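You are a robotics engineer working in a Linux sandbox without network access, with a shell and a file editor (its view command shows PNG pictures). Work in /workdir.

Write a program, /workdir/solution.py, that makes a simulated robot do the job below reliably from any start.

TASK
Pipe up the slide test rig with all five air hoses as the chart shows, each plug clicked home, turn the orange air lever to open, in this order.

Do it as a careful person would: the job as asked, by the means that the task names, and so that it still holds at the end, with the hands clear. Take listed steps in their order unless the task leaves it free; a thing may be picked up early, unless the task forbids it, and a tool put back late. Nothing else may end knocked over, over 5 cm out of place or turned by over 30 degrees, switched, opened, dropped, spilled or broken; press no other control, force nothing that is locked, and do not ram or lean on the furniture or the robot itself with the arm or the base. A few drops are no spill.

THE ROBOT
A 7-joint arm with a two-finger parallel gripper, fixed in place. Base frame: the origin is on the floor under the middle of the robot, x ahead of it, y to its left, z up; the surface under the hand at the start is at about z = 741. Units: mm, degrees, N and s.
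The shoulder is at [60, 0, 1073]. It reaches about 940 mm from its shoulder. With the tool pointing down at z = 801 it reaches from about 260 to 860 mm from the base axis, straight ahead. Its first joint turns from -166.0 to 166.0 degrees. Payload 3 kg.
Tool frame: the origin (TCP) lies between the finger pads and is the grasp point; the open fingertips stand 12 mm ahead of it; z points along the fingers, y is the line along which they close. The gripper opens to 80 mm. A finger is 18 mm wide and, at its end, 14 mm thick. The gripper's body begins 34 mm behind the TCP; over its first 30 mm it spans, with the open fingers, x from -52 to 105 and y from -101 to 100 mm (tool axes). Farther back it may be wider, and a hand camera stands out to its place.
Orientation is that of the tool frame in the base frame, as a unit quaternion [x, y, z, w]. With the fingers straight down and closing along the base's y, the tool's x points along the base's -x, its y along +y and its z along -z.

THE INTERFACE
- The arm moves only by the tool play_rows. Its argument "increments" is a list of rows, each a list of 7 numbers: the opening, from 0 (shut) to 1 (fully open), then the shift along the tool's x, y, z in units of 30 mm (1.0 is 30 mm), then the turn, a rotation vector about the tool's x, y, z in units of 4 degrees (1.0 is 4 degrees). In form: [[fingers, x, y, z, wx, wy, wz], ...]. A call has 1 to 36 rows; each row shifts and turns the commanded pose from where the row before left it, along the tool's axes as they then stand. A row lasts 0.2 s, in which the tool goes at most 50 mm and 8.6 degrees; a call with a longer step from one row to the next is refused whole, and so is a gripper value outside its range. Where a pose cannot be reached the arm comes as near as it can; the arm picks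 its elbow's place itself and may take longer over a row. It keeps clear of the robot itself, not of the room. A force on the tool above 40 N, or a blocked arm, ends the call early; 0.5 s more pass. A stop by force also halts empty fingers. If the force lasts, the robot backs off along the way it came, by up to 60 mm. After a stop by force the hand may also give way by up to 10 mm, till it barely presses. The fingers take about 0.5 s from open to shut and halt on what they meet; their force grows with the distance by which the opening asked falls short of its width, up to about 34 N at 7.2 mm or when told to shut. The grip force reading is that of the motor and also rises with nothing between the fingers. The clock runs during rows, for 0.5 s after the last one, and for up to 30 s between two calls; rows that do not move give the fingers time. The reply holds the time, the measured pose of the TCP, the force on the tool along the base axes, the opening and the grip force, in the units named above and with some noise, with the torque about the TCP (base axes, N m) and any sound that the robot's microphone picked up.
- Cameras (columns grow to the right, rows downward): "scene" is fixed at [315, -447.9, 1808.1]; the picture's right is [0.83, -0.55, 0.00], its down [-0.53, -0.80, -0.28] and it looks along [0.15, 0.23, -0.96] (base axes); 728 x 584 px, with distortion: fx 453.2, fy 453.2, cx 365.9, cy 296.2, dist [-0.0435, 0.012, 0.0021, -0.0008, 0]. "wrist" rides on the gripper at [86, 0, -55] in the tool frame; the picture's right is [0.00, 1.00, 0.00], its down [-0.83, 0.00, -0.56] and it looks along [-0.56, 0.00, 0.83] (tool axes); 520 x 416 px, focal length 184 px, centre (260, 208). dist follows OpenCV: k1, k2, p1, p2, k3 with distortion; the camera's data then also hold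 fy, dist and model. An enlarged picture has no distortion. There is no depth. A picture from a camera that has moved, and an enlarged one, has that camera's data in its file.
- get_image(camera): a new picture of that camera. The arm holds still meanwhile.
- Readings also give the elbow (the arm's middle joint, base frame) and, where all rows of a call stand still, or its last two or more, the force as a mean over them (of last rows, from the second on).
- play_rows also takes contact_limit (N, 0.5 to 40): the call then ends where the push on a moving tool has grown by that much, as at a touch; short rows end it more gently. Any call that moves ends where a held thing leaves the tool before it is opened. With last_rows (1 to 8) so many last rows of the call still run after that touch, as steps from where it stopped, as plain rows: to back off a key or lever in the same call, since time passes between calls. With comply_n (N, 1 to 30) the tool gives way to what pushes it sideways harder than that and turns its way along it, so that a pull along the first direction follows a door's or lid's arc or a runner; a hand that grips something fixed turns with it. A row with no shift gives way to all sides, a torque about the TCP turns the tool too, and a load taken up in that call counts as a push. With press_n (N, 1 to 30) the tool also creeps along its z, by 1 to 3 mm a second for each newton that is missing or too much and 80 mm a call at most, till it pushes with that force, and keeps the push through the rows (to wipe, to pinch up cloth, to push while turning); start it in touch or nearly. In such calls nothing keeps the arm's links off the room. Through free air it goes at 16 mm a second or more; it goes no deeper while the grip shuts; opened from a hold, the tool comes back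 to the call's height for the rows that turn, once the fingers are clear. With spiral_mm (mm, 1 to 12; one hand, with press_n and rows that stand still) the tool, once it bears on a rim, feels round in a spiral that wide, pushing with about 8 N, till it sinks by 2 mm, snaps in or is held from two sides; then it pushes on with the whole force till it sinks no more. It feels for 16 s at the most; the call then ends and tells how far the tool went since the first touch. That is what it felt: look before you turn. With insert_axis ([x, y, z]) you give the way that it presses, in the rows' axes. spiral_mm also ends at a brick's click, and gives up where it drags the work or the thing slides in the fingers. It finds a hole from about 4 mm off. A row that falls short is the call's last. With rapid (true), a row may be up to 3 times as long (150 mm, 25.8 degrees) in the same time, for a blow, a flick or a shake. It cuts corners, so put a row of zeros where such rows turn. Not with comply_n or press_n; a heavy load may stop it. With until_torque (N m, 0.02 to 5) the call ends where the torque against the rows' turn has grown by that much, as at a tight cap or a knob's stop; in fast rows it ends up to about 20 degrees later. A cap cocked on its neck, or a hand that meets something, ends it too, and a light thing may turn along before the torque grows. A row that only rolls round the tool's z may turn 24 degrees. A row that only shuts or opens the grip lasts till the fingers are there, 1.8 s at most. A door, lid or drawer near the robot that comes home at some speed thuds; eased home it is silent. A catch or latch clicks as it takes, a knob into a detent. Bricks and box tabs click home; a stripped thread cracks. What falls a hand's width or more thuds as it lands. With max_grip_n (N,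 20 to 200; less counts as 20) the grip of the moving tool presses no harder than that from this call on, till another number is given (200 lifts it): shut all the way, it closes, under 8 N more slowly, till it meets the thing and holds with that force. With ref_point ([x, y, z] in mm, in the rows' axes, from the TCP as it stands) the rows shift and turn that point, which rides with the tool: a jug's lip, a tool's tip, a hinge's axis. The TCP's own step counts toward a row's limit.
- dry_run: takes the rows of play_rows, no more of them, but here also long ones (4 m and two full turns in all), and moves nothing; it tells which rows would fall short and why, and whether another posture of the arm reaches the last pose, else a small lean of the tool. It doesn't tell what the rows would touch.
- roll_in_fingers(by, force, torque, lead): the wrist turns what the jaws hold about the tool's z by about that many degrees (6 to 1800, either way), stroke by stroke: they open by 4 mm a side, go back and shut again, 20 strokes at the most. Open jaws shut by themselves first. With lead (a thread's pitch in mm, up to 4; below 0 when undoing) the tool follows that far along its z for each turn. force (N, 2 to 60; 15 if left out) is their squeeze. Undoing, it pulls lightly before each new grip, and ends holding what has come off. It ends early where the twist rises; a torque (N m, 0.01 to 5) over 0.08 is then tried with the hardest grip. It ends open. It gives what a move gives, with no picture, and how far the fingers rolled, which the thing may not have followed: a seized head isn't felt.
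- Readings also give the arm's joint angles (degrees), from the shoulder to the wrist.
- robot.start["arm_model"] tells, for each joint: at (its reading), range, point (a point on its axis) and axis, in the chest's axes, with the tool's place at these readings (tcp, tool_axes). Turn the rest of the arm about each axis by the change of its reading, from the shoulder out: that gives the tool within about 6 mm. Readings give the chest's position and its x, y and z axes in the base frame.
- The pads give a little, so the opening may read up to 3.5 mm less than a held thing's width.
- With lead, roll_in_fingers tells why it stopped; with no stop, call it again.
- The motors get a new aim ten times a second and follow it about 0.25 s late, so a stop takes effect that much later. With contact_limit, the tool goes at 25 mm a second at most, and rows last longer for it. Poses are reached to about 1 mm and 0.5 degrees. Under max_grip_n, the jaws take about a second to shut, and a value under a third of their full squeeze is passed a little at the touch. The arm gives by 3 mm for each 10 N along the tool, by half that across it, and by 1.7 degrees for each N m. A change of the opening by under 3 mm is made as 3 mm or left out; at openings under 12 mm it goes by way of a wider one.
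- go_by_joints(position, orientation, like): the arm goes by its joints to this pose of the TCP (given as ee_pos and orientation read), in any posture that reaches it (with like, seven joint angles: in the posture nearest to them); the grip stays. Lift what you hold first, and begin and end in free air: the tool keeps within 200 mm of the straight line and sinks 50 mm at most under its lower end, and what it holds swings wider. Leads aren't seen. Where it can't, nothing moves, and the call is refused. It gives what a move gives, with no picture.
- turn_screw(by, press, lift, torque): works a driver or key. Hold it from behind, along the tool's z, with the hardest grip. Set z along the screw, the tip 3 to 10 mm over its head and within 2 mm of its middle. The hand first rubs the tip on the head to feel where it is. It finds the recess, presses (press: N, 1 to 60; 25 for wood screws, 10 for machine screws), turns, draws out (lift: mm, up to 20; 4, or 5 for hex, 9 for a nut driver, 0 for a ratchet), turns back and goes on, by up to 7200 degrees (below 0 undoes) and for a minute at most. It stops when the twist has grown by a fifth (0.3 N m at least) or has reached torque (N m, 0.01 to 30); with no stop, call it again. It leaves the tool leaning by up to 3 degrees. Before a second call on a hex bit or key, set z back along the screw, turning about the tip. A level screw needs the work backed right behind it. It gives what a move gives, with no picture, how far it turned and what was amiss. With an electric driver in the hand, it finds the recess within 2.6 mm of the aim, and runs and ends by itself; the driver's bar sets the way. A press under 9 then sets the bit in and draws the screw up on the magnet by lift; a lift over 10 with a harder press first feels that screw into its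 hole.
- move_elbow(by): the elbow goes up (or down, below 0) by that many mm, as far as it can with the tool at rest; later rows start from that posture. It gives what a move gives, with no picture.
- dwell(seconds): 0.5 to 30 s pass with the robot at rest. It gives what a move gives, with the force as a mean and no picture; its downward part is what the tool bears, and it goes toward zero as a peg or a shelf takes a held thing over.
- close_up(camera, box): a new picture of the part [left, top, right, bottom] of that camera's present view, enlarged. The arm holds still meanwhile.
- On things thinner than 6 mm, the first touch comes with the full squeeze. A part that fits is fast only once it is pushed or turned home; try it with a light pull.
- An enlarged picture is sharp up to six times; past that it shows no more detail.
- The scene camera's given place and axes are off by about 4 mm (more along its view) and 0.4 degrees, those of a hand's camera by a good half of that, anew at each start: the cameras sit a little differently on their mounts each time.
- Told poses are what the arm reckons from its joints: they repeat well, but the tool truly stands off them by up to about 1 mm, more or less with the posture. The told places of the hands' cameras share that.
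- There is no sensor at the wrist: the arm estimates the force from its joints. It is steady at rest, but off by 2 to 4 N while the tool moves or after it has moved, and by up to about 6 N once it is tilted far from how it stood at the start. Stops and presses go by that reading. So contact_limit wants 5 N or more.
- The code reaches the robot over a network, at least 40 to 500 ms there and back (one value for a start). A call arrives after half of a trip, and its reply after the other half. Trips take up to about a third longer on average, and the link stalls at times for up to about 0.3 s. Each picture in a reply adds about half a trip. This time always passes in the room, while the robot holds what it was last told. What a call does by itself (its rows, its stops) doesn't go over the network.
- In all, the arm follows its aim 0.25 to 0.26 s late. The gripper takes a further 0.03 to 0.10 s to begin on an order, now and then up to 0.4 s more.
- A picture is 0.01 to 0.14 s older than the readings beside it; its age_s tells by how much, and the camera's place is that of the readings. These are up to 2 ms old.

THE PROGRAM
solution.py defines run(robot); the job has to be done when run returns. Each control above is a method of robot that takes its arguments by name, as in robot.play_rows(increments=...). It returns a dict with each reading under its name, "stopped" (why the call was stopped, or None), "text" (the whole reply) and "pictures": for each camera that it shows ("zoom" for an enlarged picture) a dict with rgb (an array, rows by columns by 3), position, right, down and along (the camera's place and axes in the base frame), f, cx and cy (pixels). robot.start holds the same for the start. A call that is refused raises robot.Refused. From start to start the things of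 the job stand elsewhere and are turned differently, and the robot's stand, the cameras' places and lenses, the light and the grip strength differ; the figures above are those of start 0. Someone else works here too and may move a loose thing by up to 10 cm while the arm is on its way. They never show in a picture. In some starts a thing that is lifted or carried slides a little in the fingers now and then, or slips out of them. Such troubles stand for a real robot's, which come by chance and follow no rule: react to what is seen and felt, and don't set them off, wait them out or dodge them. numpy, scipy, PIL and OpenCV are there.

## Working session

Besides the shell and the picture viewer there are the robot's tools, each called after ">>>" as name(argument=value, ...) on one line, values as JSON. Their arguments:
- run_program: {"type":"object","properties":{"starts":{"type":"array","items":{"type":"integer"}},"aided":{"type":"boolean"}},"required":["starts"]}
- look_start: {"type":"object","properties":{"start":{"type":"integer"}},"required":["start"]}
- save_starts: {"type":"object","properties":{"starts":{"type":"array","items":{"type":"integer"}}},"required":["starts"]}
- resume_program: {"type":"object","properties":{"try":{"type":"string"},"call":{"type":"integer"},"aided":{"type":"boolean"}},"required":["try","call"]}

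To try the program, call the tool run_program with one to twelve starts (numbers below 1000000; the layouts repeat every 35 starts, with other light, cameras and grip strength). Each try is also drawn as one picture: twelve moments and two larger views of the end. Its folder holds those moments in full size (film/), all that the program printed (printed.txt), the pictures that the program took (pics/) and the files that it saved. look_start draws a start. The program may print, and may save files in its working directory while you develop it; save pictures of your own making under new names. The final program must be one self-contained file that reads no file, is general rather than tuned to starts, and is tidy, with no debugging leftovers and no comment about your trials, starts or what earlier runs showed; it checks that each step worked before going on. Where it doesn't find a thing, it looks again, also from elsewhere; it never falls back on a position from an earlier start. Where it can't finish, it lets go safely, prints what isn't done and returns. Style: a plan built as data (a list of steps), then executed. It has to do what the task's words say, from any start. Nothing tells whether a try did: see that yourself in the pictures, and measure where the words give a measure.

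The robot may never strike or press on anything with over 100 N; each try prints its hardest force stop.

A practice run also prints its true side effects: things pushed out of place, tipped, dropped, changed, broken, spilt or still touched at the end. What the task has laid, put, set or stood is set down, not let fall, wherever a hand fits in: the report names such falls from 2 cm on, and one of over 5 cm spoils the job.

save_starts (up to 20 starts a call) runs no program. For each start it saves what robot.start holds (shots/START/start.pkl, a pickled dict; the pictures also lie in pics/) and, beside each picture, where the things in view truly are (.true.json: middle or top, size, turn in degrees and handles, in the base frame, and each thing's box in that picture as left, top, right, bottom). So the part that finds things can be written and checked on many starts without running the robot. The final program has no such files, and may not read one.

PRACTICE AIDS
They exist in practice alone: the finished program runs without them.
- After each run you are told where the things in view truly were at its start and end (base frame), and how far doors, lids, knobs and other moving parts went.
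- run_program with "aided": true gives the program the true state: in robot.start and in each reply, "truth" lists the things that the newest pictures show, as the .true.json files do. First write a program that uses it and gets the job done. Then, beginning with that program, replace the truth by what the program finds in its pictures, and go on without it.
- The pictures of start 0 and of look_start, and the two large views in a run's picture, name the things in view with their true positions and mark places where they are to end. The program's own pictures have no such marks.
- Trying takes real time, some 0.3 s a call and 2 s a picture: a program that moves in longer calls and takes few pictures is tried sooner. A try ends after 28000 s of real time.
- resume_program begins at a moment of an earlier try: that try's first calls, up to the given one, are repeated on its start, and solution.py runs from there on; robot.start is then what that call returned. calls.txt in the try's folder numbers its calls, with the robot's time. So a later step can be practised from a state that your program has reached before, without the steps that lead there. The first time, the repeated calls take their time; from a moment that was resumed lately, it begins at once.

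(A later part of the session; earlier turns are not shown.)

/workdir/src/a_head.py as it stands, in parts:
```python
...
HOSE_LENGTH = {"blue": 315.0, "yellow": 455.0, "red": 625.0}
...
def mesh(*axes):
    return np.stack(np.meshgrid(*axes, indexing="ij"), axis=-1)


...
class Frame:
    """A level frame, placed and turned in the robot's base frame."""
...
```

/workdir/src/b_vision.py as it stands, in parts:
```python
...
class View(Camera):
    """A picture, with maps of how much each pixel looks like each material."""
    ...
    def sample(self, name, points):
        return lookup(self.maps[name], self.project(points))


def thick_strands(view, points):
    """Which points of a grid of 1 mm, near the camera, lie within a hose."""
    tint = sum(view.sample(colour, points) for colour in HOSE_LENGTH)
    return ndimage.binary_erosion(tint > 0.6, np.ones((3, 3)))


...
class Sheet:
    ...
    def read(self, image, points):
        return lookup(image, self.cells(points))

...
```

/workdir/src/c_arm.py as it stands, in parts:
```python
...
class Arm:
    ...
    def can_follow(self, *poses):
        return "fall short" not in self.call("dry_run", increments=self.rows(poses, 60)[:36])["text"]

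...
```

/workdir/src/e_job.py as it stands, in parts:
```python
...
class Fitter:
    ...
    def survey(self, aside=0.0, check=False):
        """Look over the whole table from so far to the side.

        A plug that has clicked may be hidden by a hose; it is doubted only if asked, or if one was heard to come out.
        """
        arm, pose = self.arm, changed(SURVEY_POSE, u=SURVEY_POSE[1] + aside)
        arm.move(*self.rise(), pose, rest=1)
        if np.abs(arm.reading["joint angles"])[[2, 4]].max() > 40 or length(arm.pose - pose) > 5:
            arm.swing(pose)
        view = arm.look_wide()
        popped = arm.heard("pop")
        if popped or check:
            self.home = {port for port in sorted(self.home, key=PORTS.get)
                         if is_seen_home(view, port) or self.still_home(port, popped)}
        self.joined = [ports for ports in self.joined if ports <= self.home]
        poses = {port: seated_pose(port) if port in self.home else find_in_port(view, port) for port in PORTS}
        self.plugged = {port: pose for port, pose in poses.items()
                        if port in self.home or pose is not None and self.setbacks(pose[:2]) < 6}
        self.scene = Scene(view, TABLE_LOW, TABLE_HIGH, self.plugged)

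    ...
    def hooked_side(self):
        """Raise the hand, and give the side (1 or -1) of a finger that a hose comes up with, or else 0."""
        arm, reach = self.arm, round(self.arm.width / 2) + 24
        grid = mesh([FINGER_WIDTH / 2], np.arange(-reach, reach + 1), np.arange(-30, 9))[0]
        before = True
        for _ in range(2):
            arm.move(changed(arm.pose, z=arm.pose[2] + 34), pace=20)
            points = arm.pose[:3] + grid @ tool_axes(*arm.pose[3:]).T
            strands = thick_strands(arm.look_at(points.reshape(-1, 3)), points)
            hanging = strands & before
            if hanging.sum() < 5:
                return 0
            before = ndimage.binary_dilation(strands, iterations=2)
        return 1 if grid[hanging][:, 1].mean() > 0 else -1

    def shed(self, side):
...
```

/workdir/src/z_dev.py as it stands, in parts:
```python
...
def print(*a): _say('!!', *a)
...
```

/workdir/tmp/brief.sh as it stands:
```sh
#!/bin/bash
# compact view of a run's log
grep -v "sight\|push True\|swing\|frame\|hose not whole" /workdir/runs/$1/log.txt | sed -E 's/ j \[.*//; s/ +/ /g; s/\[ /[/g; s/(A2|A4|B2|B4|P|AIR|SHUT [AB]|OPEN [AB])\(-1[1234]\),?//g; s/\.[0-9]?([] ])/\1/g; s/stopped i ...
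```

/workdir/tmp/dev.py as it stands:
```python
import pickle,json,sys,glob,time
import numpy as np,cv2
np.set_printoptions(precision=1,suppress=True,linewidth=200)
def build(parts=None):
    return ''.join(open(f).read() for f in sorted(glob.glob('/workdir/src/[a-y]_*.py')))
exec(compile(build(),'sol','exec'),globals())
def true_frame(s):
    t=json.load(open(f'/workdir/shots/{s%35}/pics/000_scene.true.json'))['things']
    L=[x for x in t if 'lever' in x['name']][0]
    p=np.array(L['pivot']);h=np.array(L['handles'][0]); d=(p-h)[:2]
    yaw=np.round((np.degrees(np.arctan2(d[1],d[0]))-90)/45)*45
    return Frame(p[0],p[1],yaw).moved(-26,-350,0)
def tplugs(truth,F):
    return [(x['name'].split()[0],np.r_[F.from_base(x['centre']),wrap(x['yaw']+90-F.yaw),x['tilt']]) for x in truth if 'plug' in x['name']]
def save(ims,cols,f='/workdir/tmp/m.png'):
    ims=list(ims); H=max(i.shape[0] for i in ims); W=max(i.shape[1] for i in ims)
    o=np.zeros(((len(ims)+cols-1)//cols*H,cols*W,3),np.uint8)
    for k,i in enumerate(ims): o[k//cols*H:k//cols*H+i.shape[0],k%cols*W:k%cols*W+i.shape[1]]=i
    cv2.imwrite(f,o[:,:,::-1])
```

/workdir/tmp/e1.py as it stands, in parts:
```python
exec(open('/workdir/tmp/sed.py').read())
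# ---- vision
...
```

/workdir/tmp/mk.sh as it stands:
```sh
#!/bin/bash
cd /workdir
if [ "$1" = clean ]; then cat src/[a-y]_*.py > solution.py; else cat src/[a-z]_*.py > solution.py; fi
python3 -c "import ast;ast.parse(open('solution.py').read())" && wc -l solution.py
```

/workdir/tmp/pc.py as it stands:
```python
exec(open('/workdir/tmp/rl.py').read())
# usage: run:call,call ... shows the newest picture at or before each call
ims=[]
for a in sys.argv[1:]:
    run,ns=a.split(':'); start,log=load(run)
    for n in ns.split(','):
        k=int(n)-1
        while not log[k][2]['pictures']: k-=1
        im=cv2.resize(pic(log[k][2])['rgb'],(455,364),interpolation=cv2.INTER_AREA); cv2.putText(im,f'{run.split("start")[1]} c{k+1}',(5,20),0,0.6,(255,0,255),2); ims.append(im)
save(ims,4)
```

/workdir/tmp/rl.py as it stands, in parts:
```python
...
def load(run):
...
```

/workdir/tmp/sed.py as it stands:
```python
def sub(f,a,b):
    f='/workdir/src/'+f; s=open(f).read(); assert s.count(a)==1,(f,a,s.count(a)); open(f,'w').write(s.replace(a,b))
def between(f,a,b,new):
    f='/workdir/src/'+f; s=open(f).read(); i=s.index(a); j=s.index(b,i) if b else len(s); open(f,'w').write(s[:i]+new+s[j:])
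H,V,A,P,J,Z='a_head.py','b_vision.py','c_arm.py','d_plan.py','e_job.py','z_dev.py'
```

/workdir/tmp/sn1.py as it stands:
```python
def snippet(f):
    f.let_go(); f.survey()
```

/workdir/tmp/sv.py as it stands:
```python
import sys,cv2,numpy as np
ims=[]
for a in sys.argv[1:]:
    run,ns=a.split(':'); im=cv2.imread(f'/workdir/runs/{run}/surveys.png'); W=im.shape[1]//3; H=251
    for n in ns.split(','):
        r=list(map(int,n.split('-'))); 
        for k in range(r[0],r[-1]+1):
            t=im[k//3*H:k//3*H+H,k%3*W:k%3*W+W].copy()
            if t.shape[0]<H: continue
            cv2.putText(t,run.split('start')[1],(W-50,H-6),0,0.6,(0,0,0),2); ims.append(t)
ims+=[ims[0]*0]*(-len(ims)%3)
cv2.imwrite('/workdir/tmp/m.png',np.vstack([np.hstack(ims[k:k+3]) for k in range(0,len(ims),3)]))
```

View /workdir/tmp/m.png

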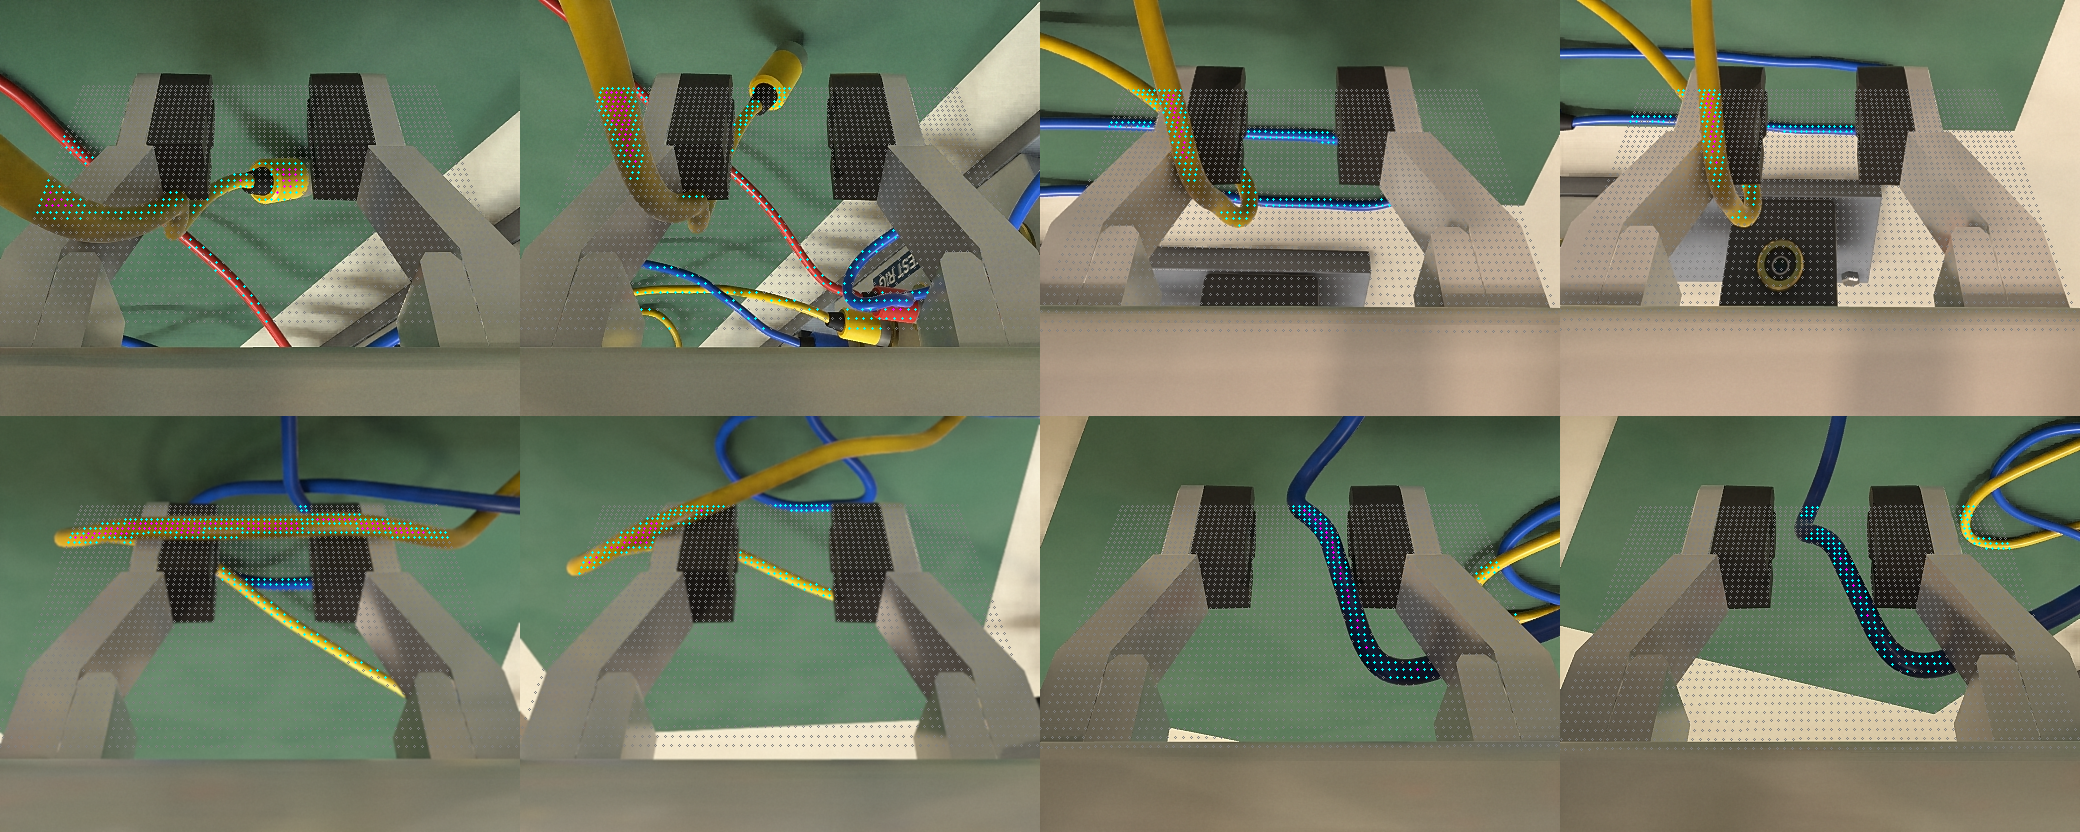

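```bash
cd /workdir; cat > tmp/hk2.py <<'E'
exec(open('/workdir/tmp/dev.py').read())
import os
for run in ['028_start17','025_start15','026_start19','027_start31']:
    start,log=pickle.load(open(f'/workdir/runs/{run}/log.pkl','rb'))
    files=sorted(glob.glob(f'/workdir/runs/{run}/pics/*.png'),key=lambda f:int(os.path.basename(f).split('_')[0]))
    reps=[i for i,(n,k,r) in enumerate(log) if r['pictures']]
    T=[]
    for i,f in list(zip(reps,files))[:-2]:
        r=log[i][2]
        p={**r['pictures']['zoom'],'rgb':cv2.imread(f)[:,:,::-1].copy()}
        last=[x for n,k,x in log[:i] if 'ee_pos' in x][-1]
        v=View(p,Frame()); R=Rotation.from_quat(last['orientation']).as_matrix()
        reach=round(last['grip_width']/2)+24
        grid=mesh([9.],np.arange(-reach,reach+1),np.arange(-30,9))[0]
        pts=np.array(last['ee_pos'])+grid@R.T
        T.append(sum(v.sample(c,pts) for c in HOSE_LENGTH))
    for th in (0.6,0.45,0.35,0.25):
        S=[ndimage.binary_erosion(t>th,np.ones((3,3))) for t in T]
        print(run,th,[int(s.sum()) for s in S],[int((S[1]&ndimage.binary_dilation(S[0],iterations=k)).sum()) for k in (2,4,6)])
E
python3 tmp/hk2.py
```

```text
028_start17 0.6 [23, 46] [0, 0, 0]
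028_start17 0.45 [32, 53] [0, 0, 0]
028_start17 0.35 [42, 59] [0, 0, 0]
028_start17 0.25 [58, 73] [0, 0, 2]
025_start15 0.6 [18, 18, 17, 24] [6, 18, 18]
025_start15 0.45 [28, 22, 29, 31] [11, 22, 22]
025_start15 0.35 [30, 25, 36, 56] [12, 25, 25]
025_start15 0.25 [35, 27, 48, 62] [16, 27, 27]
026_start19 0.6 [104, 24, 70, 56, 9, 0] [19, 23, 24]
026_start19 0.45 [144, 29, 91, 71, 15, 0] [21, 28, 29]
026_start19 0.35 [166, 30, 104, 80, 17, 0] [22, 29, 30]
026_start19 0.25 [182, 33, 115, 90, 27, 0] [22, 32, 33]
027_start31 0.6 [21, 5, 14, 3] [5, 5, 5]
027_start31 0.45 [27, 11, 22, 6] [9, 10, 11]
027_start31 0.35 [29, 17, 26, 6] [12, 14, 16]
027_start31 0.25 [32, 18, 38, 10] [13, 15, 17]
```

```bash
cd /workdir; python3 - <<'E'
exec(open('tmp/sed.py').read())
sub(V,"tint > 0.6, np.ones","tint > 0.45, np.ones")
sub(J,"""        before = True
        for _ in range(2):""","""        before = False
        for _ in range(3):""")
sub(J,"""            hanging = strands & before
            if hanging.sum() < 5:
                return 0
            before = ndimage.binary_dilation(strands, iterations=2)
        return 1 if grid[hanging][:, 1].mean() > 0 else -1
""","""            hanging = grid[strands & before]
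            if len(hanging) >= 5:
                return 1 if hanging[:, 1].mean() > 0 else -1
            if strands.sum() < 5:
                break
            before = ndimage.binary_dilation(strands, iterations=3)
        return 0
""")
E
python3 tmp/res.py tmp/sn1.py 024_start17
```

```text
(no output)
```

>>> resume_program(try="024_start17", call=365)

```text
start 17: the program ran to its end; ended at 668 s after 10 calls; force stops 0; side effects: ah yellow1 hose is still touched; picture: runs/029_start17/film.png
truly, at the start (base frame, mm): red air hose middle [422.0, 284.0, 744.0]; red hose plug middle [505.0, 139.0, 748.0], turned -162.0 degrees; red hose plug middle [547.0, 153.0, 748.0], turned -162.0 degrees; yellow air hose middle [324.0, 545.0, 744.0]; yellow hose plug middle [443.0, 474.0, 748.0], turned -112.0 degrees; yellow hose plug middle [459.0, 515.0, 748.0], turned -112.0 degrees; blue air hose middle [281.0, 622.0, 745.0]; blue hose plug middle [372.0, 572.0, 748.0], turned -106.0 degrees; blue hose plug middle [384.0, 614.0, 748.0], turned -106.0 degrees; yellow air hose middle [628.0, 244.0, 744.0]; yellow hose plug middle [503.0, 303.0, 748.0], turned 56.0 degrees; yellow hose plug middle [528.0, 339.0, 748.0], turned 56.0 degrees; blue air hose middle [678.0, 310.0, 744.0]; blue hose plug middle [591.0, 365.0, 748.0], turned 46.0 degrees; blue hose plug middle [621.0, 396.0, 746.0], turned 46.0 degrees; orange air lever middle [412.0, 700.0, 836.0], turned to 0.0 degrees (shut 0.0, open 90.0)
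truly, at the end (base frame, mm): red air hose middle [389.0, 464.0, 753.0]; red hose plug middle [606.0, 450.0, 783.0], turned -45.0 degrees; red hose plug middle [358.0, 698.0, 782.0], turned -45.0 degrees; yellow air hose middle [480.0, 489.0, 976.0]; yellow hose plug middle [564.0, 418.0, 1030.0], turned -39.0 degrees; yellow hose plug middle [431.0, 624.0, 788.0], turned -39.0 degrees; blue air hose middle [537.0, 485.0, 792.0]; blue hose plug middle [484.0, 569.0, 782.0], turned 136.0 degrees; blue hose plug middle [556.0, 500.0, 782.0], turned 129.0 degrees; yellow air hose middle [658.0, 277.0, 757.0]; yellow hose plug middle [631.0, 425.0, 782.0], turned -45.0 degrees; yellow hose plug middle [783.0, 273.0, 782.0], turned -45.0 degrees; blue air hose middle [623.0, 299.0, 764.0]; blue hose plug middle [655.0, 401.0, 782.0], turned -45.0 degrees; blue hose plug middle [726.0, 330.0, 783.0], turned -45.0 degrees; orange air lever middle [412.0, 700.0, 836.0], turned to 0.0 degrees (shut 0.0, open 90.0)
truly, parts that move: orange air lever turns from 0 (shut) to 90 (open) degrees: 0 at the start, 0 to 0 on the way, 0 at the end
[667s c10] survey 0 b:SHUT A(-15)?,A2(-13)?,B2(-13)?,SHUT B(-12)? y:OPEN A(-9)?,B4(-13)?,OPEN B(-13)? r:AIR(-13)?,P(-13)?
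[667s c10] END real 14 cpu 2
 [667s c10] survey 0 b:SHUT A(-15)?,A2(-13)?,B2(-13)?,SHUT B(-12)? y:OPEN A(-9)?,B4(-13)?,OPEN B(-13)? r:AIR(-13)?,P(-13)? | surveys 1 tugs 0 setbacks -1 pops 0 lay 0 hang 0 stray 0
```

```bash
cd /workdir; python3 -c "
import cv2,numpy as np,glob
ims=[cv2.resize(cv2.imread(f),(520,416)) for f in sorted(glob.glob('runs/029_start17/pics/*.png'))[:3]]
cv2.imwrite('tmp/m.png',np.hstack(ims))"
```

```text
(no output)
```

View /workdir/tmp/m.png

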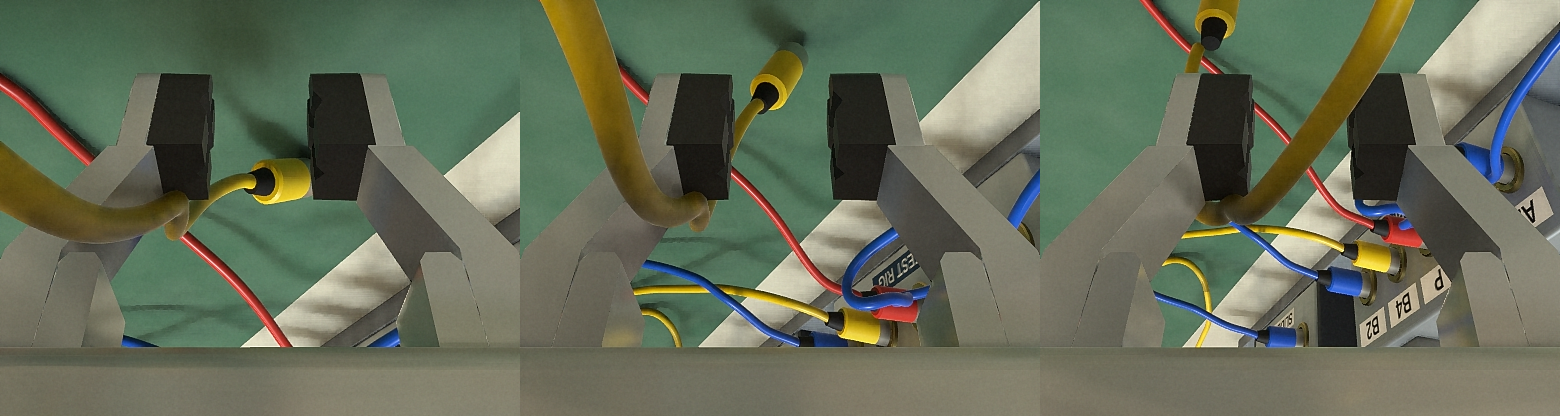

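```bash
cd /workdir; python3 - <<'E'
exec(open('tmp/sed.py').read())
sub(J,"""            hanging = grid[strands & before]
            if len(hanging) >= 5:
                return 1 if hanging[:, 1].mean() > 0 else -1
            if strands.sum() < 5:
                break
            before = ndimage.binary_dilation(strands, iterations=3)
        return 0
""","""            if strands.sum() < 5:
                return 0
            if (strands & before).sum() >= 5:
                break
            before |= ndimage.binary_dilation(strands, iterations=3)
        return 1 if grid[before][:, 1].mean() > 0 else -1
""")
E
python3 tmp/res.py tmp/sn1.py 024_start17
```

```text
(no output)
```

>>> resume_program(try="024_start17", call=365)

```text
start 17: the program ran to its end; ended at 679 s after 17 calls; force stops 0; side effects: none; picture: runs/030_start17/film.png
truly, at the start (base frame, mm): red air hose middle [422.0, 284.0, 744.0]; red hose plug middle [505.0, 139.0, 748.0], turned -162.0 degrees; red hose plug middle [547.0, 153.0, 748.0], turned -162.0 degrees; yellow air hose middle [324.0, 545.0, 744.0]; yellow hose plug middle [443.0, 474.0, 748.0], turned -112.0 degrees; yellow hose plug middle [459.0, 515.0, 748.0], turned -112.0 degrees; blue air hose middle [281.0, 622.0, 745.0]; blue hose plug middle [372.0, 572.0, 748.0], turned -106.0 degrees; blue hose plug middle [384.0, 614.0, 748.0], turned -106.0 degrees; yellow air hose middle [628.0, 244.0, 744.0]; yellow hose plug middle [503.0, 303.0, 748.0], turned 56.0 degrees; yellow hose plug middle [528.0, 339.0, 748.0], turned 56.0 degrees; blue air hose middle [678.0, 310.0, 744.0]; blue hose plug middle [591.0, 365.0, 748.0], turned 46.0 degrees; blue hose plug middle [621.0, 396.0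, 746.0], turned 46.0 degrees; orange air lever middle [412.0, 700.0, 836.0], turned to 0.0 degrees (shut 0.0, open 90.0)
truly, at the end (base frame, mm): red air hose middle [389.0, 464.0, 753.0]; red hose plug middle [606.0, 450.0, 783.0], turned -45.0 degrees; red hose plug middle [358.0, 698.0, 782.0], turned -45.0 degrees; yellow air hose middle [361.0, 497.0, 772.0]; yellow hose plug middle [405.0, 453.0, 749.0], turned 10.0 degrees; yellow hose plug middle [429.0, 627.0, 782.0], turned -45.0 degrees; blue air hose middle [537.0, 485.0, 792.0]; blue hose plug middle [484.0, 569.0, 782.0], turned 136.0 degrees; blue hose plug middle [556.0, 500.0, 782.0], turned 129.0 degrees; yellow air hose middle [658.0, 277.0, 757.0]; yellow hose plug middle [631.0, 425.0, 782.0], turned -45.0 degrees; yellow hose plug middle [783.0, 273.0, 782.0], turned -45.0 degrees; blue air hose middle [623.0, 299.0, 764.0]; blue hose plug middle [655.0, 401.0, 782.0], turned -45.0 degrees; blue hose plug middle [726.0, 330.0, 783.0], turned -45.0 degrees; orange air lever middle [412.0, 700.0, 836.0], turned to 0.0 degrees (shut 0.0, open 90.0)
truly, parts that move: orange air lever turns from 0 (shut) to 90 (open) degrees: 0 at the start, 0 to 0 on the way, 0 at the end
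[662s c6] !! A hose hangs on a finger; laying it off.
[662s c6]   shed -1 [-149.1  158.2  862.2  -65.7   -0.1]
[678s c17] survey 0 b:SHUT A(-14)?,A2(-13)?,B2(-13)?,SHUT B(-12)? y:OPEN A(-12)?,B4(-13)?,OPEN B(-13)?,(-153 144 55) r:AIR(-13)?,P(-12)?
[678s c17] END real 21 cpu 2
 [678s c17] survey 0 b:SHUT A(-14)?,A2(-13)?,B2(-13)?,SHUT B(-12)? y:OPEN A(-12)?,B4(-13)?,OPEN B(-13)?,(-153 144 55) r:AIR(-13)?,P(-12)? | surveys 1 tugs 0 setbacks 0 pops 0 lay 0 hang 1 stray 0
```

```bash
cd /workdir; tmp/mk.sh; cp -r src tmp/src_v6
```

```text
1642 solution.py
```

>>> run_program(starts=[17,23], aided=true)

```text
start 17: the program ran to its end; ended at 540 s after 315 calls; force stops 0; side effects: none; picture: runs/031_start17/film.png
truly, at the start (base frame, mm): red air hose middle [422.0, 284.0, 744.0]; red hose plug middle [505.0, 139.0, 748.0], turned -162.0 degrees; red hose plug middle [547.0, 153.0, 748.0], turned -162.0 degrees; yellow air hose middle [324.0, 545.0, 744.0]; yellow hose plug middle [443.0, 474.0, 748.0], turned -112.0 degrees; yellow hose plug middle [459.0, 515.0, 748.0], turned -112.0 degrees; blue air hose middle [281.0, 622.0, 745.0]; blue hose plug middle [372.0, 572.0, 748.0], turned -106.0 degrees; blue hose plug middle [384.0, 614.0, 748.0], turned -106.0 degrees; yellow air hose middle [628.0, 244.0, 744.0]; yellow hose plug middle [503.0, 303.0, 748.0], turned 56.0 degrees; yellow hose plug middle [528.0, 339.0, 748.0], turned 56.0 degrees; blue air hose middle [678.0, 310.0, 744.0]; blue hose plug middle [591.0, 365.0, 748.0], turned 46.0 degrees; blue hose plug middle [621.0, 396.0, 746.0], turned 46.0 degrees; orange air lever middle [412.0, 700.0, 836.0], turned to 0.0 degrees (shut 0.0, open 90.0)
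truly, at the end (base frame, mm): red air hose middle [381.0, 465.0, 758.0]; red hose plug middle [606.0, 450.0, 782.0], turned 139.0 degrees; red hose plug middle [358.0, 698.0, 782.0], turned 136.0 degrees; yellow air hose middle [404.0, 491.0, 756.0]; yellow hose plug middle [581.0, 475.0, 782.0], turned -45.0 degrees; yellow hose plug middle [429.0, 627.0, 782.0], turned -45.0 degrees; blue air hose middle [440.0, 495.0, 767.0]; blue hose plug middle [556.0, 500.0, 782.0], turned -45.0 degrees; blue hose plug middle [486.0, 570.0, 782.0], turned -45.0 degrees; yellow air hose middle [649.0, 277.0, 757.0]; yellow hose plug middle [631.0, 425.0, 782.0], turned -45.0 degrees; yellow hose plug middle [782.0, 273.0, 782.0], turned -45.0 degrees; blue air hose middle [627.0, 299.0, 764.0]; blue hose plug middle [655.0, 401.0, 782.0], turned -45.0 degrees; blue hose plug middle [726.0, 330.0, 782.0], turned -45.0 degrees; orange air lever middle [360.0, 700.0, 836.0], turned to 90.0 degrees (shut 0.0, open 90.0)
truly, parts that move: orange air lever turns from 0 (shut) to 90 (open) degrees: 0 at the start, 0 to 90 on the way, 90 at the end
PAIRS OK [540s c315] !! done | surveys 16 tugs 3 setbacks 6 pops 0 lay 1 hang 3 stray 0

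start 23: the program ran to its end; ended at 697 s after 394 calls; force stops 0; side effects: none; picture: runs/031_start23/film.png
truly, at the start (base frame, mm): red air hose middle [371.0, 314.0, 744.0]; red hose plug middle [448.0, 154.0, 748.0], turned -147.0 degrees; red hose plug middle [485.0, 178.0, 748.0], turned -147.0 degrees; yellow air hose middle [375.0, 448.0, 744.0]; yellow hose plug middle [459.0, 339.0, 748.0], turned -133.0 degrees; yellow hose plug middle [489.0, 371.0, 748.0], turned -133.0 degrees; blue air hose middle [310.0, 642.0, 743.0]; blue hose plug middle [342.0, 543.0, 748.0], turned -150.0 degrees; blue hose plug middle [380.0, 566.0, 748.0], turned -150.0 degrees; yellow air hose middle [650.0, 261.0, 746.0]; yellow hose plug middle [516.0, 265.0, 748.0], turned 82.0 degrees; yellow hose plug middle [522.0, 309.0, 748.0], turned 82.0 degrees; blue air hose middle [688.0, 142.0, 745.0]; blue hose plug middle [620.0, 220.0, 748.0], turned 29.0 degrees; blue hose plug middle [659.0, 241.0, 748.0], turned 29.0 degrees; orange air lever middle [412.0, 629.0, 836.0], turned to 0.0 degrees (shut 0.0, open 90.0)
truly, at the end (base frame, mm): red air hose middle [400.0, 413.0, 758.0]; red hose plug middle [606.0, 379.0, 782.0], turned -45.0 degrees; red hose plug middle [358.0, 627.0, 782.0], turned -46.0 degrees; yellow air hose middle [425.0, 408.0, 756.0]; yellow hose plug middle [581.0, 404.0, 782.0], turned -45.0 degrees; yellow hose plug middle [429.0, 556.0, 782.0], turned -45.0 degrees; blue air hose middle [444.0, 408.0, 763.0]; blue hose plug middle [556.0, 429.0, 783.0], turned -45.0 degrees; blue hose plug middle [486.0, 500.0, 782.0], turned -45.0 degrees; yellow air hose middle [696.0, 240.0, 757.0]; yellow hose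 plug middle [631.0, 355.0, 782.0], turned -45.0 degrees; yellow hose plug middle [783.0, 203.0, 783.0], turned -45.0 degrees; blue air hose middle [626.0, 223.0, 763.0]; blue hose plug middle [655.0, 330.0, 782.0], turned -45.0 degrees; blue hose plug middle [726.0, 259.0, 783.0], turned -45.0 degrees; orange air lever middle [360.0, 629.0, 836.0], turned to 90.0 degrees (shut 0.0, open 90.0)
truly, parts that move: orange air lever turns from 0 (shut) to 90 (open) degrees: 0 at the start, 0 to 90 on the way, 90 at the end
PAIRS OK [697s c394] !! done | surveys 19 tugs 3 setbacks 7 pops 0 lay 1 hang 7 stray 0
```

```bash
cd /workdir; tmp/brief.sh 031_start17 130; echo; tmp/brief.sh 031_start23 130
```

```text
[26s c17] survey 0 b:(-53 273 -60),(-92 252 -61),(-83 -51 90),(-40 -50 90) y:(-71 150 -65),(-111 133 -65),(-146 -25 99),(-189 -33 
[26s c17] PLUG yellow OPEN B [-146 -24 99 ] cost 0 [-144 -31 757 99 12 ] lag 0 wind 99
[41s c23] took cost 0 lag 0 [-144 -30 757 100 12 ] open 21 dz -0 w 11.8
[61s c35] survey 1 b:(-53 274 -60),(-92 253 -61),(-40 -50 90),(-83 -51 90) y:(-111 133 -66),(-70 151 -65),(-188 -32 100) r:(-264 -
[61s c35] PLUG yellow B4 [-187 -32 100] cost 0 [-186 -39 757 100 12 ] lag 0 wind 100
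[75s c41] took cost 0 lag 0 [-186 -38 757 100 12 ] open 21 dz -0 w 11.6
[93s c53] survey 2 b:(-53 273 -60),(-92 252 -61),(-83 -51 90),(-40 -50 91) y:(-111 133 -65),(-71 151 -64) r:(-264 -169 -118),(-304
[93s c53] PLUG yellow A4 [-110 133 -65] cost 0 [-113 139 757 -65 12 ] lag 0 wind -65
[107s c59] took cost 0 lag 0 [-114 139 757 -66 12 ] open 21 dz 0 w 11.6
[124s c71] survey 3 b:(-53 274 -61),(-92 253 -60),(-83 -51 90),(-40 -50 90) y:(-68 151 -70) r:(-264 -169 -117),(-304 -149 -117)
[124s c71] PLUG yellow OPEN A [-68 151 -69] cost 2 [-69 154 757 -27 12 ] lag 0 wind -70
[136s c77] took cost 2 lag 0 [-69 153 757 -29 12 ] open 42 dz -0 w 11.6
[153s c89] !! A hose hangs on a finger; laying it off.
[153s c89] shed 1 [-24 250 895 0 9]
[168s c98] !! A hose hangs on a finger; laying it off.
[168s c98] shed -1 [-130 296 871 0 -0]
[181s c107] !! A hose hangs on a finger; laying it off.
[181s c107] shed -1 [-131 251 871 0 -0 ]
[194s c116] survey 4 b:(-92 253 -61),(-53 274 -58),(-84 -51 90),(-40 -50 90) y: r:(-265 -169 -117),(-304 -149 -116)
[194s c116] TUG blue [array([-83.5, -50.6, 89]), array([-40.4, -49.8, 90])]
[204s c120] strand [0 -0] h -2
[210s c123] play_rows  10:  changed by as much as was ask [] F [-1.7, -1.8, -0]
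[213s c125] took cost 4 lag 0 [-38 -117 756 -18 25 ] open 67 dz 0 w 1.6
[213s c125] set down [-226 -185 760 -87 0 ]
[214s c126] play_rows  3: the held thing left the tool; the commanded pose is [] F [0.5, -0.2, -0]
[214s c126] !! connect blue B2 SHUT B: the arm did not arrive ( 3: the held thing left the tool; the commanded pose is now the mea
[221s c133] survey 5 b:(-92 252 -61),(-52 274 -56),(-83 -51 90),(-40 -53 84) y: r:(-264 -169 -116),(-304 -149 -116)
[221s c133] TUG blue [array([-39.8, -53 , 84]), array([-82.7, -50.6, 89])]
[229s c137] strand [-0 0] h -0
[236s c140] play_rows  10:  changed by as much as was ask [] F [-0.1, 0.0, -0]
[238s c142] took cost 6 lag 0 [-80 -126 756 -27 14 ] open 50 dz 1 w 2.4
[238s c142] set down [-271 -288 760 -77 0 ]
[253s c151] survey 6 b:(-51 -168 31),(-92 252 -61),(-53 274 -56),(-239 -216 57) y: r:(-264 -169 -117),(-304 -149 -117)
[253s c151] PLUG blue B2 [-239 -216 56] cost 0 [-243 -221 757 56 12 ] lag 0 wind 57
[265s c157] took cost 0 lag 0 [-242 -220 757 56 12 ] open 21 dz -0 w 11.6
[284s c169] survey 7 b:(-49 -166 9),(-91 253 -61),(-52 275 -59) y: r:(-264 -169 -117),(-304 -149 -116)
[284s c169] PLUG blue SHUT B [-49 -165 9] cost 0 [-56 -166 757 9 12 ] lag 0 wind 9
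[296s c175] took cost 0 lag 0 [-56 -165 757 5 12 ] open 21 dz -0 w 11.6
[312s c187] survey 8 b:(-53 274 -59),(-92 252 -61) y: r:(-265 -169 -117),(-304 -149 -117)
[312s c187] TUG blue [array([-53.2, 273.6, -59]), array([-91.9, 252.4, -61 ])]
[321s c191] strand [0 0] h -0
[327s c194] play_rows  10:  changed by as much as was ask [] F [0.3, 1.7, 1]
[329s c196] took cost 0 lag 0 [-156 368 754 -62 0 ] open 17 dz 1 w 2.4
[329s c196] set down [-271 464 760 -50 0 ]
[344s c206] survey 9 b:(-122 371 -45),(-185 363 -55) y: r:(-265 -169 -116),(-304 -149 -116)
[344s c206] PLUG blue A2 [-184 362 -55] cost 0 [-188 368 757 -55 12 ] lag 0 wind -55
[357s c212] took cost 0 lag 0 [-188 368 757 -55 12 ] open 21 dz -0 w 11.6
[376s c224] survey 10 b:(-124 387 85) y: r:(-265 -169 -117),(-304 -149 -117)
[376s c224] PLUG blue SHUT A [-123 387 85] cost 0 [-124 380 757 85 12 ] lag 0 wind 85
[388s c230] took cost 0 lag 0 [-124 381 757 84 12 ] open 21 dz -1 w 11.6
[410s c244] survey 11 b: y: r:(-265 -169 -117),(-304 -149 -116)
[410s c244] PLUG red AIR [-264 -169 -117] cost 1 [-261 -163 756 -117 5 ] lag 0 wind -117
[424s c250] took cost 1 lag 0 [-261 -162 756 -116 5 ] open 21 dz 0 w 11.6
[424s c250] LAY READY
[424s c250] set down [-107 350 756 0 4]
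[443s c260] survey 12 b: y: r:(-100 354 18),(-316 -145 -104)
[443s c260] PLUG red P [-315 -145 -103] cost 0 [-314 -138 756 -103 9 ] lag 0 wind -104
[456s c266] took cost 0 lag 0 [-314 -139 756 -104 9 ] open 21 dz 0 w 11.4
[477s c278] survey 13 b: y: r:(-104 361 33)
[477s c278] PLUG red AIR [-103 360 33] cost 0 [-109 356 757 33 20 ] lag 0 wind 33
[490s c284] took cost 0 lag 0 [-109 356 757 31 20 ] open 21 dz 0 w 11.6
[509s c299] survey 14 b: y: r:
[513s c302] survey 15 b: y: r:
[518s c303] !! open_lever : the arm did not arrive (None)
[519s c304] !! open_lever : the arm did not arrive (None)
[521s c306] lever 4.0
[537s c314] lever 89.0
[540s c315] !! All five hoses are plugged in and the air lever is open.
[540s c315] END real 395 cpu 43

[26s c17] survey 0 b:(-73 -134 74),(-115 -122 73),(-84 305 -106),(-42 294 -105) y:(-145 77 -86),(-102 79 -87),(-121 9 127),(-156 -
[26s c17] PLUG yellow OPEN B [-121 9 127] cost 0 [-117 3 757 127 12 ] lag 0 wind 127
[41s c23] took cost 0 lag 0 [-118 2 757 126 12 ] open 21 dz -0 w 11.6
[62s c35] survey 1 b:(-72 -135 72),(-115 -122 73),(-83 305 -105),(-41 294 -105) y:(-145 77 -86),(-101 79 -87),(-156 -18 128) r:(-2
[62s c35] PLUG yellow B4 [-156 -17 128 ] cost 0 [-152 -23 757 128 12 ] lag 0 wind 128
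[76s c41] took cost 0 lag 0 [-153 -24 757 126 12 ] open 21 dz 0 w 11.6
[97s c54] survey 2 b:(-72 -135 74),(-115 -122 73),(-84 305 -105),(-42 294 -105) y:(-145 77 -86),(-102 79 -89) r:(-283 -47 -101),(-
[97s c54] PLUG yellow OPEN A [-101 79 -88] cost 1 [-101 83 757 -58 12 ] lag 0 wind -89
[111s c60] took cost 1 lag 0 [-101 81 757 -57 12 ] open 33 dz -0 w 11.6
[128s c72] !! A hose hangs on a finger; laying it off.
[128s c72] shed 1 [-23 249 894 0 11]
[141s c79] !! A hose hangs on a finger; laying it off.
[141s c79] shed 1 [-130 294 837 0 0]
[152s c86] !! A hose hangs on a finger; laying it off.
[152s c86] shed 1 [-130 339 836 0 0 ]
[167s c97] survey 3 b:(-72 -135 74),(-115 -122 73),(-84 305 -106),(-42 294 -104) y:(-146 77 -88) r:(-283 -47 -101),(-240 -56 -102)
[167s c97] PLUG yellow A4 [-145 77 -87] cost 0 [-146 84 757 -87 12 ] lag 0 wind -88
[180s c103] took cost 0 lag 0 [-144 81 757 -87 12 ] open 21 dz -1 w 11.6
[199s c115] survey 4 b:(-73 -135 74),(-115 -122 73),(-84 305 -106),(-42 294 -105) y: r:(-284 -47 -102),(-241 -56 -101)
[199s c115] TUG blue [array([-72.7, -134.7, 73])]
[208s c119] strand [0 -1] h -2
[213s c122] play_rows  9:  changed by as much as was aske [] F [-0.6, 0.4, 1]
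[216s c124] took cost 0 lag 0 [-103 -243 754 45 0 ] open 26 dz 1 w 3.1
[216s c124] set down [-158 -337 760 37 0 ]
[229s c133] survey 5 b:(-95 -244 55),(-131 -174 72),(-84 305 -106),(-42 293 -104) y: r:(-283 -47 -102),(-240 -56 -101)
[229s c133] PLUG blue B2 [-130 -174 71] cost 0 [-133 -180 757 71 12 ] lag 0 wind 72
[241s c139] took cost 0 lag 0 [-134 -181 757 71 12 ] open 21 dz 0 w 11.6
[259s c151] survey 6 b:(-86 -259 -26),(-84 305 -106),(-42 294 -105) y: r:(-283 -47 -102),(-240 -56 -102)
[259s c151] PLUG blue SHUT B [-85 -259 -25] cost 0 [-91 -256 757 -25 12 ] lag 0 wind -26
[272s c157] took cost 0 lag 0 [-92 -257 757 -26 12 ] open 21 dz -0 w 11.6
[289s c169] survey 7 b:(-83 305 -105),(-41 294 -105) y: r:(-283 -46 -102),(-240 -55 -102)
[289s c169] TUG blue [array([-41.4, 294.3, -104])]
[299s c173] strand [0 0] h -0
[304s c176] play_rows  9:  changed by as much as was aske [] F [-0.7, -1.0, 1]
[307s c178] took cost 1 lag 0 [-53 420 756 19 14 ] open 50 dz 2 w 2.7
[307s c178] set down [-304 420 760 107 0 ]
[326s c188] survey 8 b:(-199 375 -2),(-112 449 58) y: r:(-283 -47 -102),(-240 -56 -101)
[326s c188] TUG blue [array([-198.6, 375.1, -2 ])]
[334s c192] strand [0 -2] h 2
[340s c195] play_rows  9:  changed by as much as was aske [] F [-0.5, 0.8, 1]
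[343s c197] took cost 0 lag 0 [-238 376 754 -8 0 ] open 17 dz 1 w 2.7
[343s c197] set down [-281 362 760 12 0 ]
[357s c208] survey 9 b:(-242 372 14),(-109 446 34) y: r:(-283 -47 -101),(-240 -56 -102)
[357s c208] PLUG blue SHUT A [-109 446 34] cost 0 [-115 442 757 34 12 ] lag 0 wind 34
[371s c214] took cost 0 lag 0 [-114 439 757 35 12 ] open 21 dz 0 w 11.6
[390s c226] survey 10 b:(-266 361 -162) y: r:(-283 -46 -102),(-240 -55 -101)
[390s c226] PLUG blue A2 [-266 361 -162] cost 3 [-259 363 755 17 0 ] lag -180 wind -162
[402s c232] took cost 2 lag -180 [-258 361 755 19 0 ] open 21 dz 0 w 11.6
[402s c232] set down [-205 316 755 165 0 ]
[420s c241] survey 11 b:(-199 315 -13) y: r:(-283 -47 -102),(-240 -56 -102)
[420s c241] PLUG blue A2 [-199 314 -12] cost 0 [-206 316 757 -12 12 ] lag 0 wind -13
[432s c247] took cost 0 lag 0 [-204 315 757 -12 12 ] open 21 dz 1 w 11.6
[449s c259] survey 12 b: y: r:(-283 -46 -102),(-240 -55 -102)
[449s c259] PLUG red AIR [-240 -55 -102] cost 1 [-238 -48 756 -102 5 ] lag 0 wind -102
[464s c265] took cost 1 lag 0 [-238 -50 756 -101 5 ] open 21 dz 0 w 11.6
[464s c265] LAY READY
[464s c265] set down [-107 350 756 0 5]
[481s c274] survey 13 b: y: r:(-102 358 -1),(-285 -46 -102)
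[481s c274] PLUG red AIR [-102 357 -0] cost 0 [-109 357 757 -0 20 ] lag 0 wind -1
[494s c280] took cost 0 lag 0 [-108 355 757 -3 17 ] open 21 dz -0 w 11.6
[509s c292] !! A hose hangs on a finger; laying it off.
[509s c292] shed -1 [-21 350 892 0 16 ]
[524s c301] !! A hose hangs on a finger; laying it off.
[524s c301] shed -1 [-128 304 871 0 -0]
[537s c310] !! A hose hangs on a finger; laying it off.
[537s c310] shed -1 [-128 259 869 0 0]
[550s c319] !! A hose hangs on a finger; laying it off.
[550s c319] shed -1 [-130 213 871 0 -0]
[564s c327] survey 14 b: y: r:(-285 -46 -101)
[564s c327] PLUG red P [-285 -46 -101 ] cost 2 [-283 -39 755 79 0 ] lag 180 wind 259
[577s c333] took cost 2 lag 180 [-284 -40 755 79 0 ] open 21 dz -0 w 11.6
[577s c333] set down [-280 -61 755 -120 0 ]
[586s c335] play_rows  7:  changed by as much as was aske [] F [-0.2, 1.5, 3]
[599s c344] survey 15 b: y: r:(-278 -54 71)
[599s c344] PLUG red P [-278 -54 70] cost 3 [-279 -57 755 -109 0 ] lag -180 wind -289
[611s c349] play_rows  6:  changed by as much as was aske [] F [-1.9, 0.3, 2]
[613s c351] took cost 3 lag -180 [-279 -59 755 -109 0 ] open 21 dz 2 w 11.6
[613s c351] set down [-280 -39 755 165 -0]
[640s c362] survey 16 b: y: r:(-276 -41 -14)
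[640s c362] PLUG red P [-275 -40 -13] cost 0 [-282 -38 757 -13 12 ] lag 0 wind -14
[652s c368] took cost 0 lag 0 [-281 -38 757 -14 12 ] open 21 dz -0 w 11.9
[669s c380] survey 17 b: y: r:
[673s c383] survey 18 b: y: r:
[678s c385] lever 4.5
[694s c393] lever 90.0
[697s c394] !! All five hoses are plugged in and the air lever is open.
[697s c394] END real 507 cpu 49
```

```bash
cd /workdir; python3 tmp/pc.py 031_start17:85,87,89,98 031_start23:290,292,299,301; cp tmp/m.png tmp/m1.png; python3 tmp/sv.py 031_start23:12-17; python3 - <<'E'
exec(open('/workdir/tmp/rl.py').read())
start,log=load('031_start17')
for k in range(299,307):
    n,kw,r=log[k]; print(k+1,n,len(kw.get('increments',[])),r.get('ee_pos'),r.get('joint angles'),r['text'][:200].replace('\n',' | ') if k in (302,303) else '')
E
```

```text
300 play_rows 2 [529.8, 415.9, 1106.9] [20.6, 34.1, 32.4, 66.9, -15.8, 105.7, 5.5] 
301 close_up 0 None None 
302 close_up 0 None None 
303 play_rows 9 [387.5, 687.1, 963.6] [56.4, 67.4, 25.3, 27.9, -18.9, 96.9, 23.1] time: 518.2 | ee_pos: [387.5, 687.1, 963.6] | orientation: [-0.382, 0.92, -0.034, -0.087] | contact_force: [1.2, 2.0, -1.0] | moment: [-0.2, 0.0, 0.31] | grip_width: 79.8 | grip_force: 0.1 | joint angles: [56.4, 67
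304 play_rows 2 [386.3, 688.4, 962.3] [56.9, 68.0, 25.0, 26.9, -18.7, 97.1, 23.0] time: 519.4 | ee_pos: [386.3, 688.4, 962.3] | orientation: [-0.381, 0.92, -0.033, -0.087] | contact_force: [1.1, 1.2, -1.7] | moment: [-0.1, 0.06, 0.19] | grip_width: 79.8 | grip_force: 0.1 | joint angles: [56.9, 6
305 play_rows 2 [389.1, 690.1, 955.2] [57.2, 68.6, 24.1, 26.6, -18.6, 96.2, 22.9] 
306 close_up 0 None None 
307 play_rows 12 [417.7, 692.4, 875.3] [52.2, 58.5, 18.5, 58.6, -17.6, 65.2, -61.2] 
```

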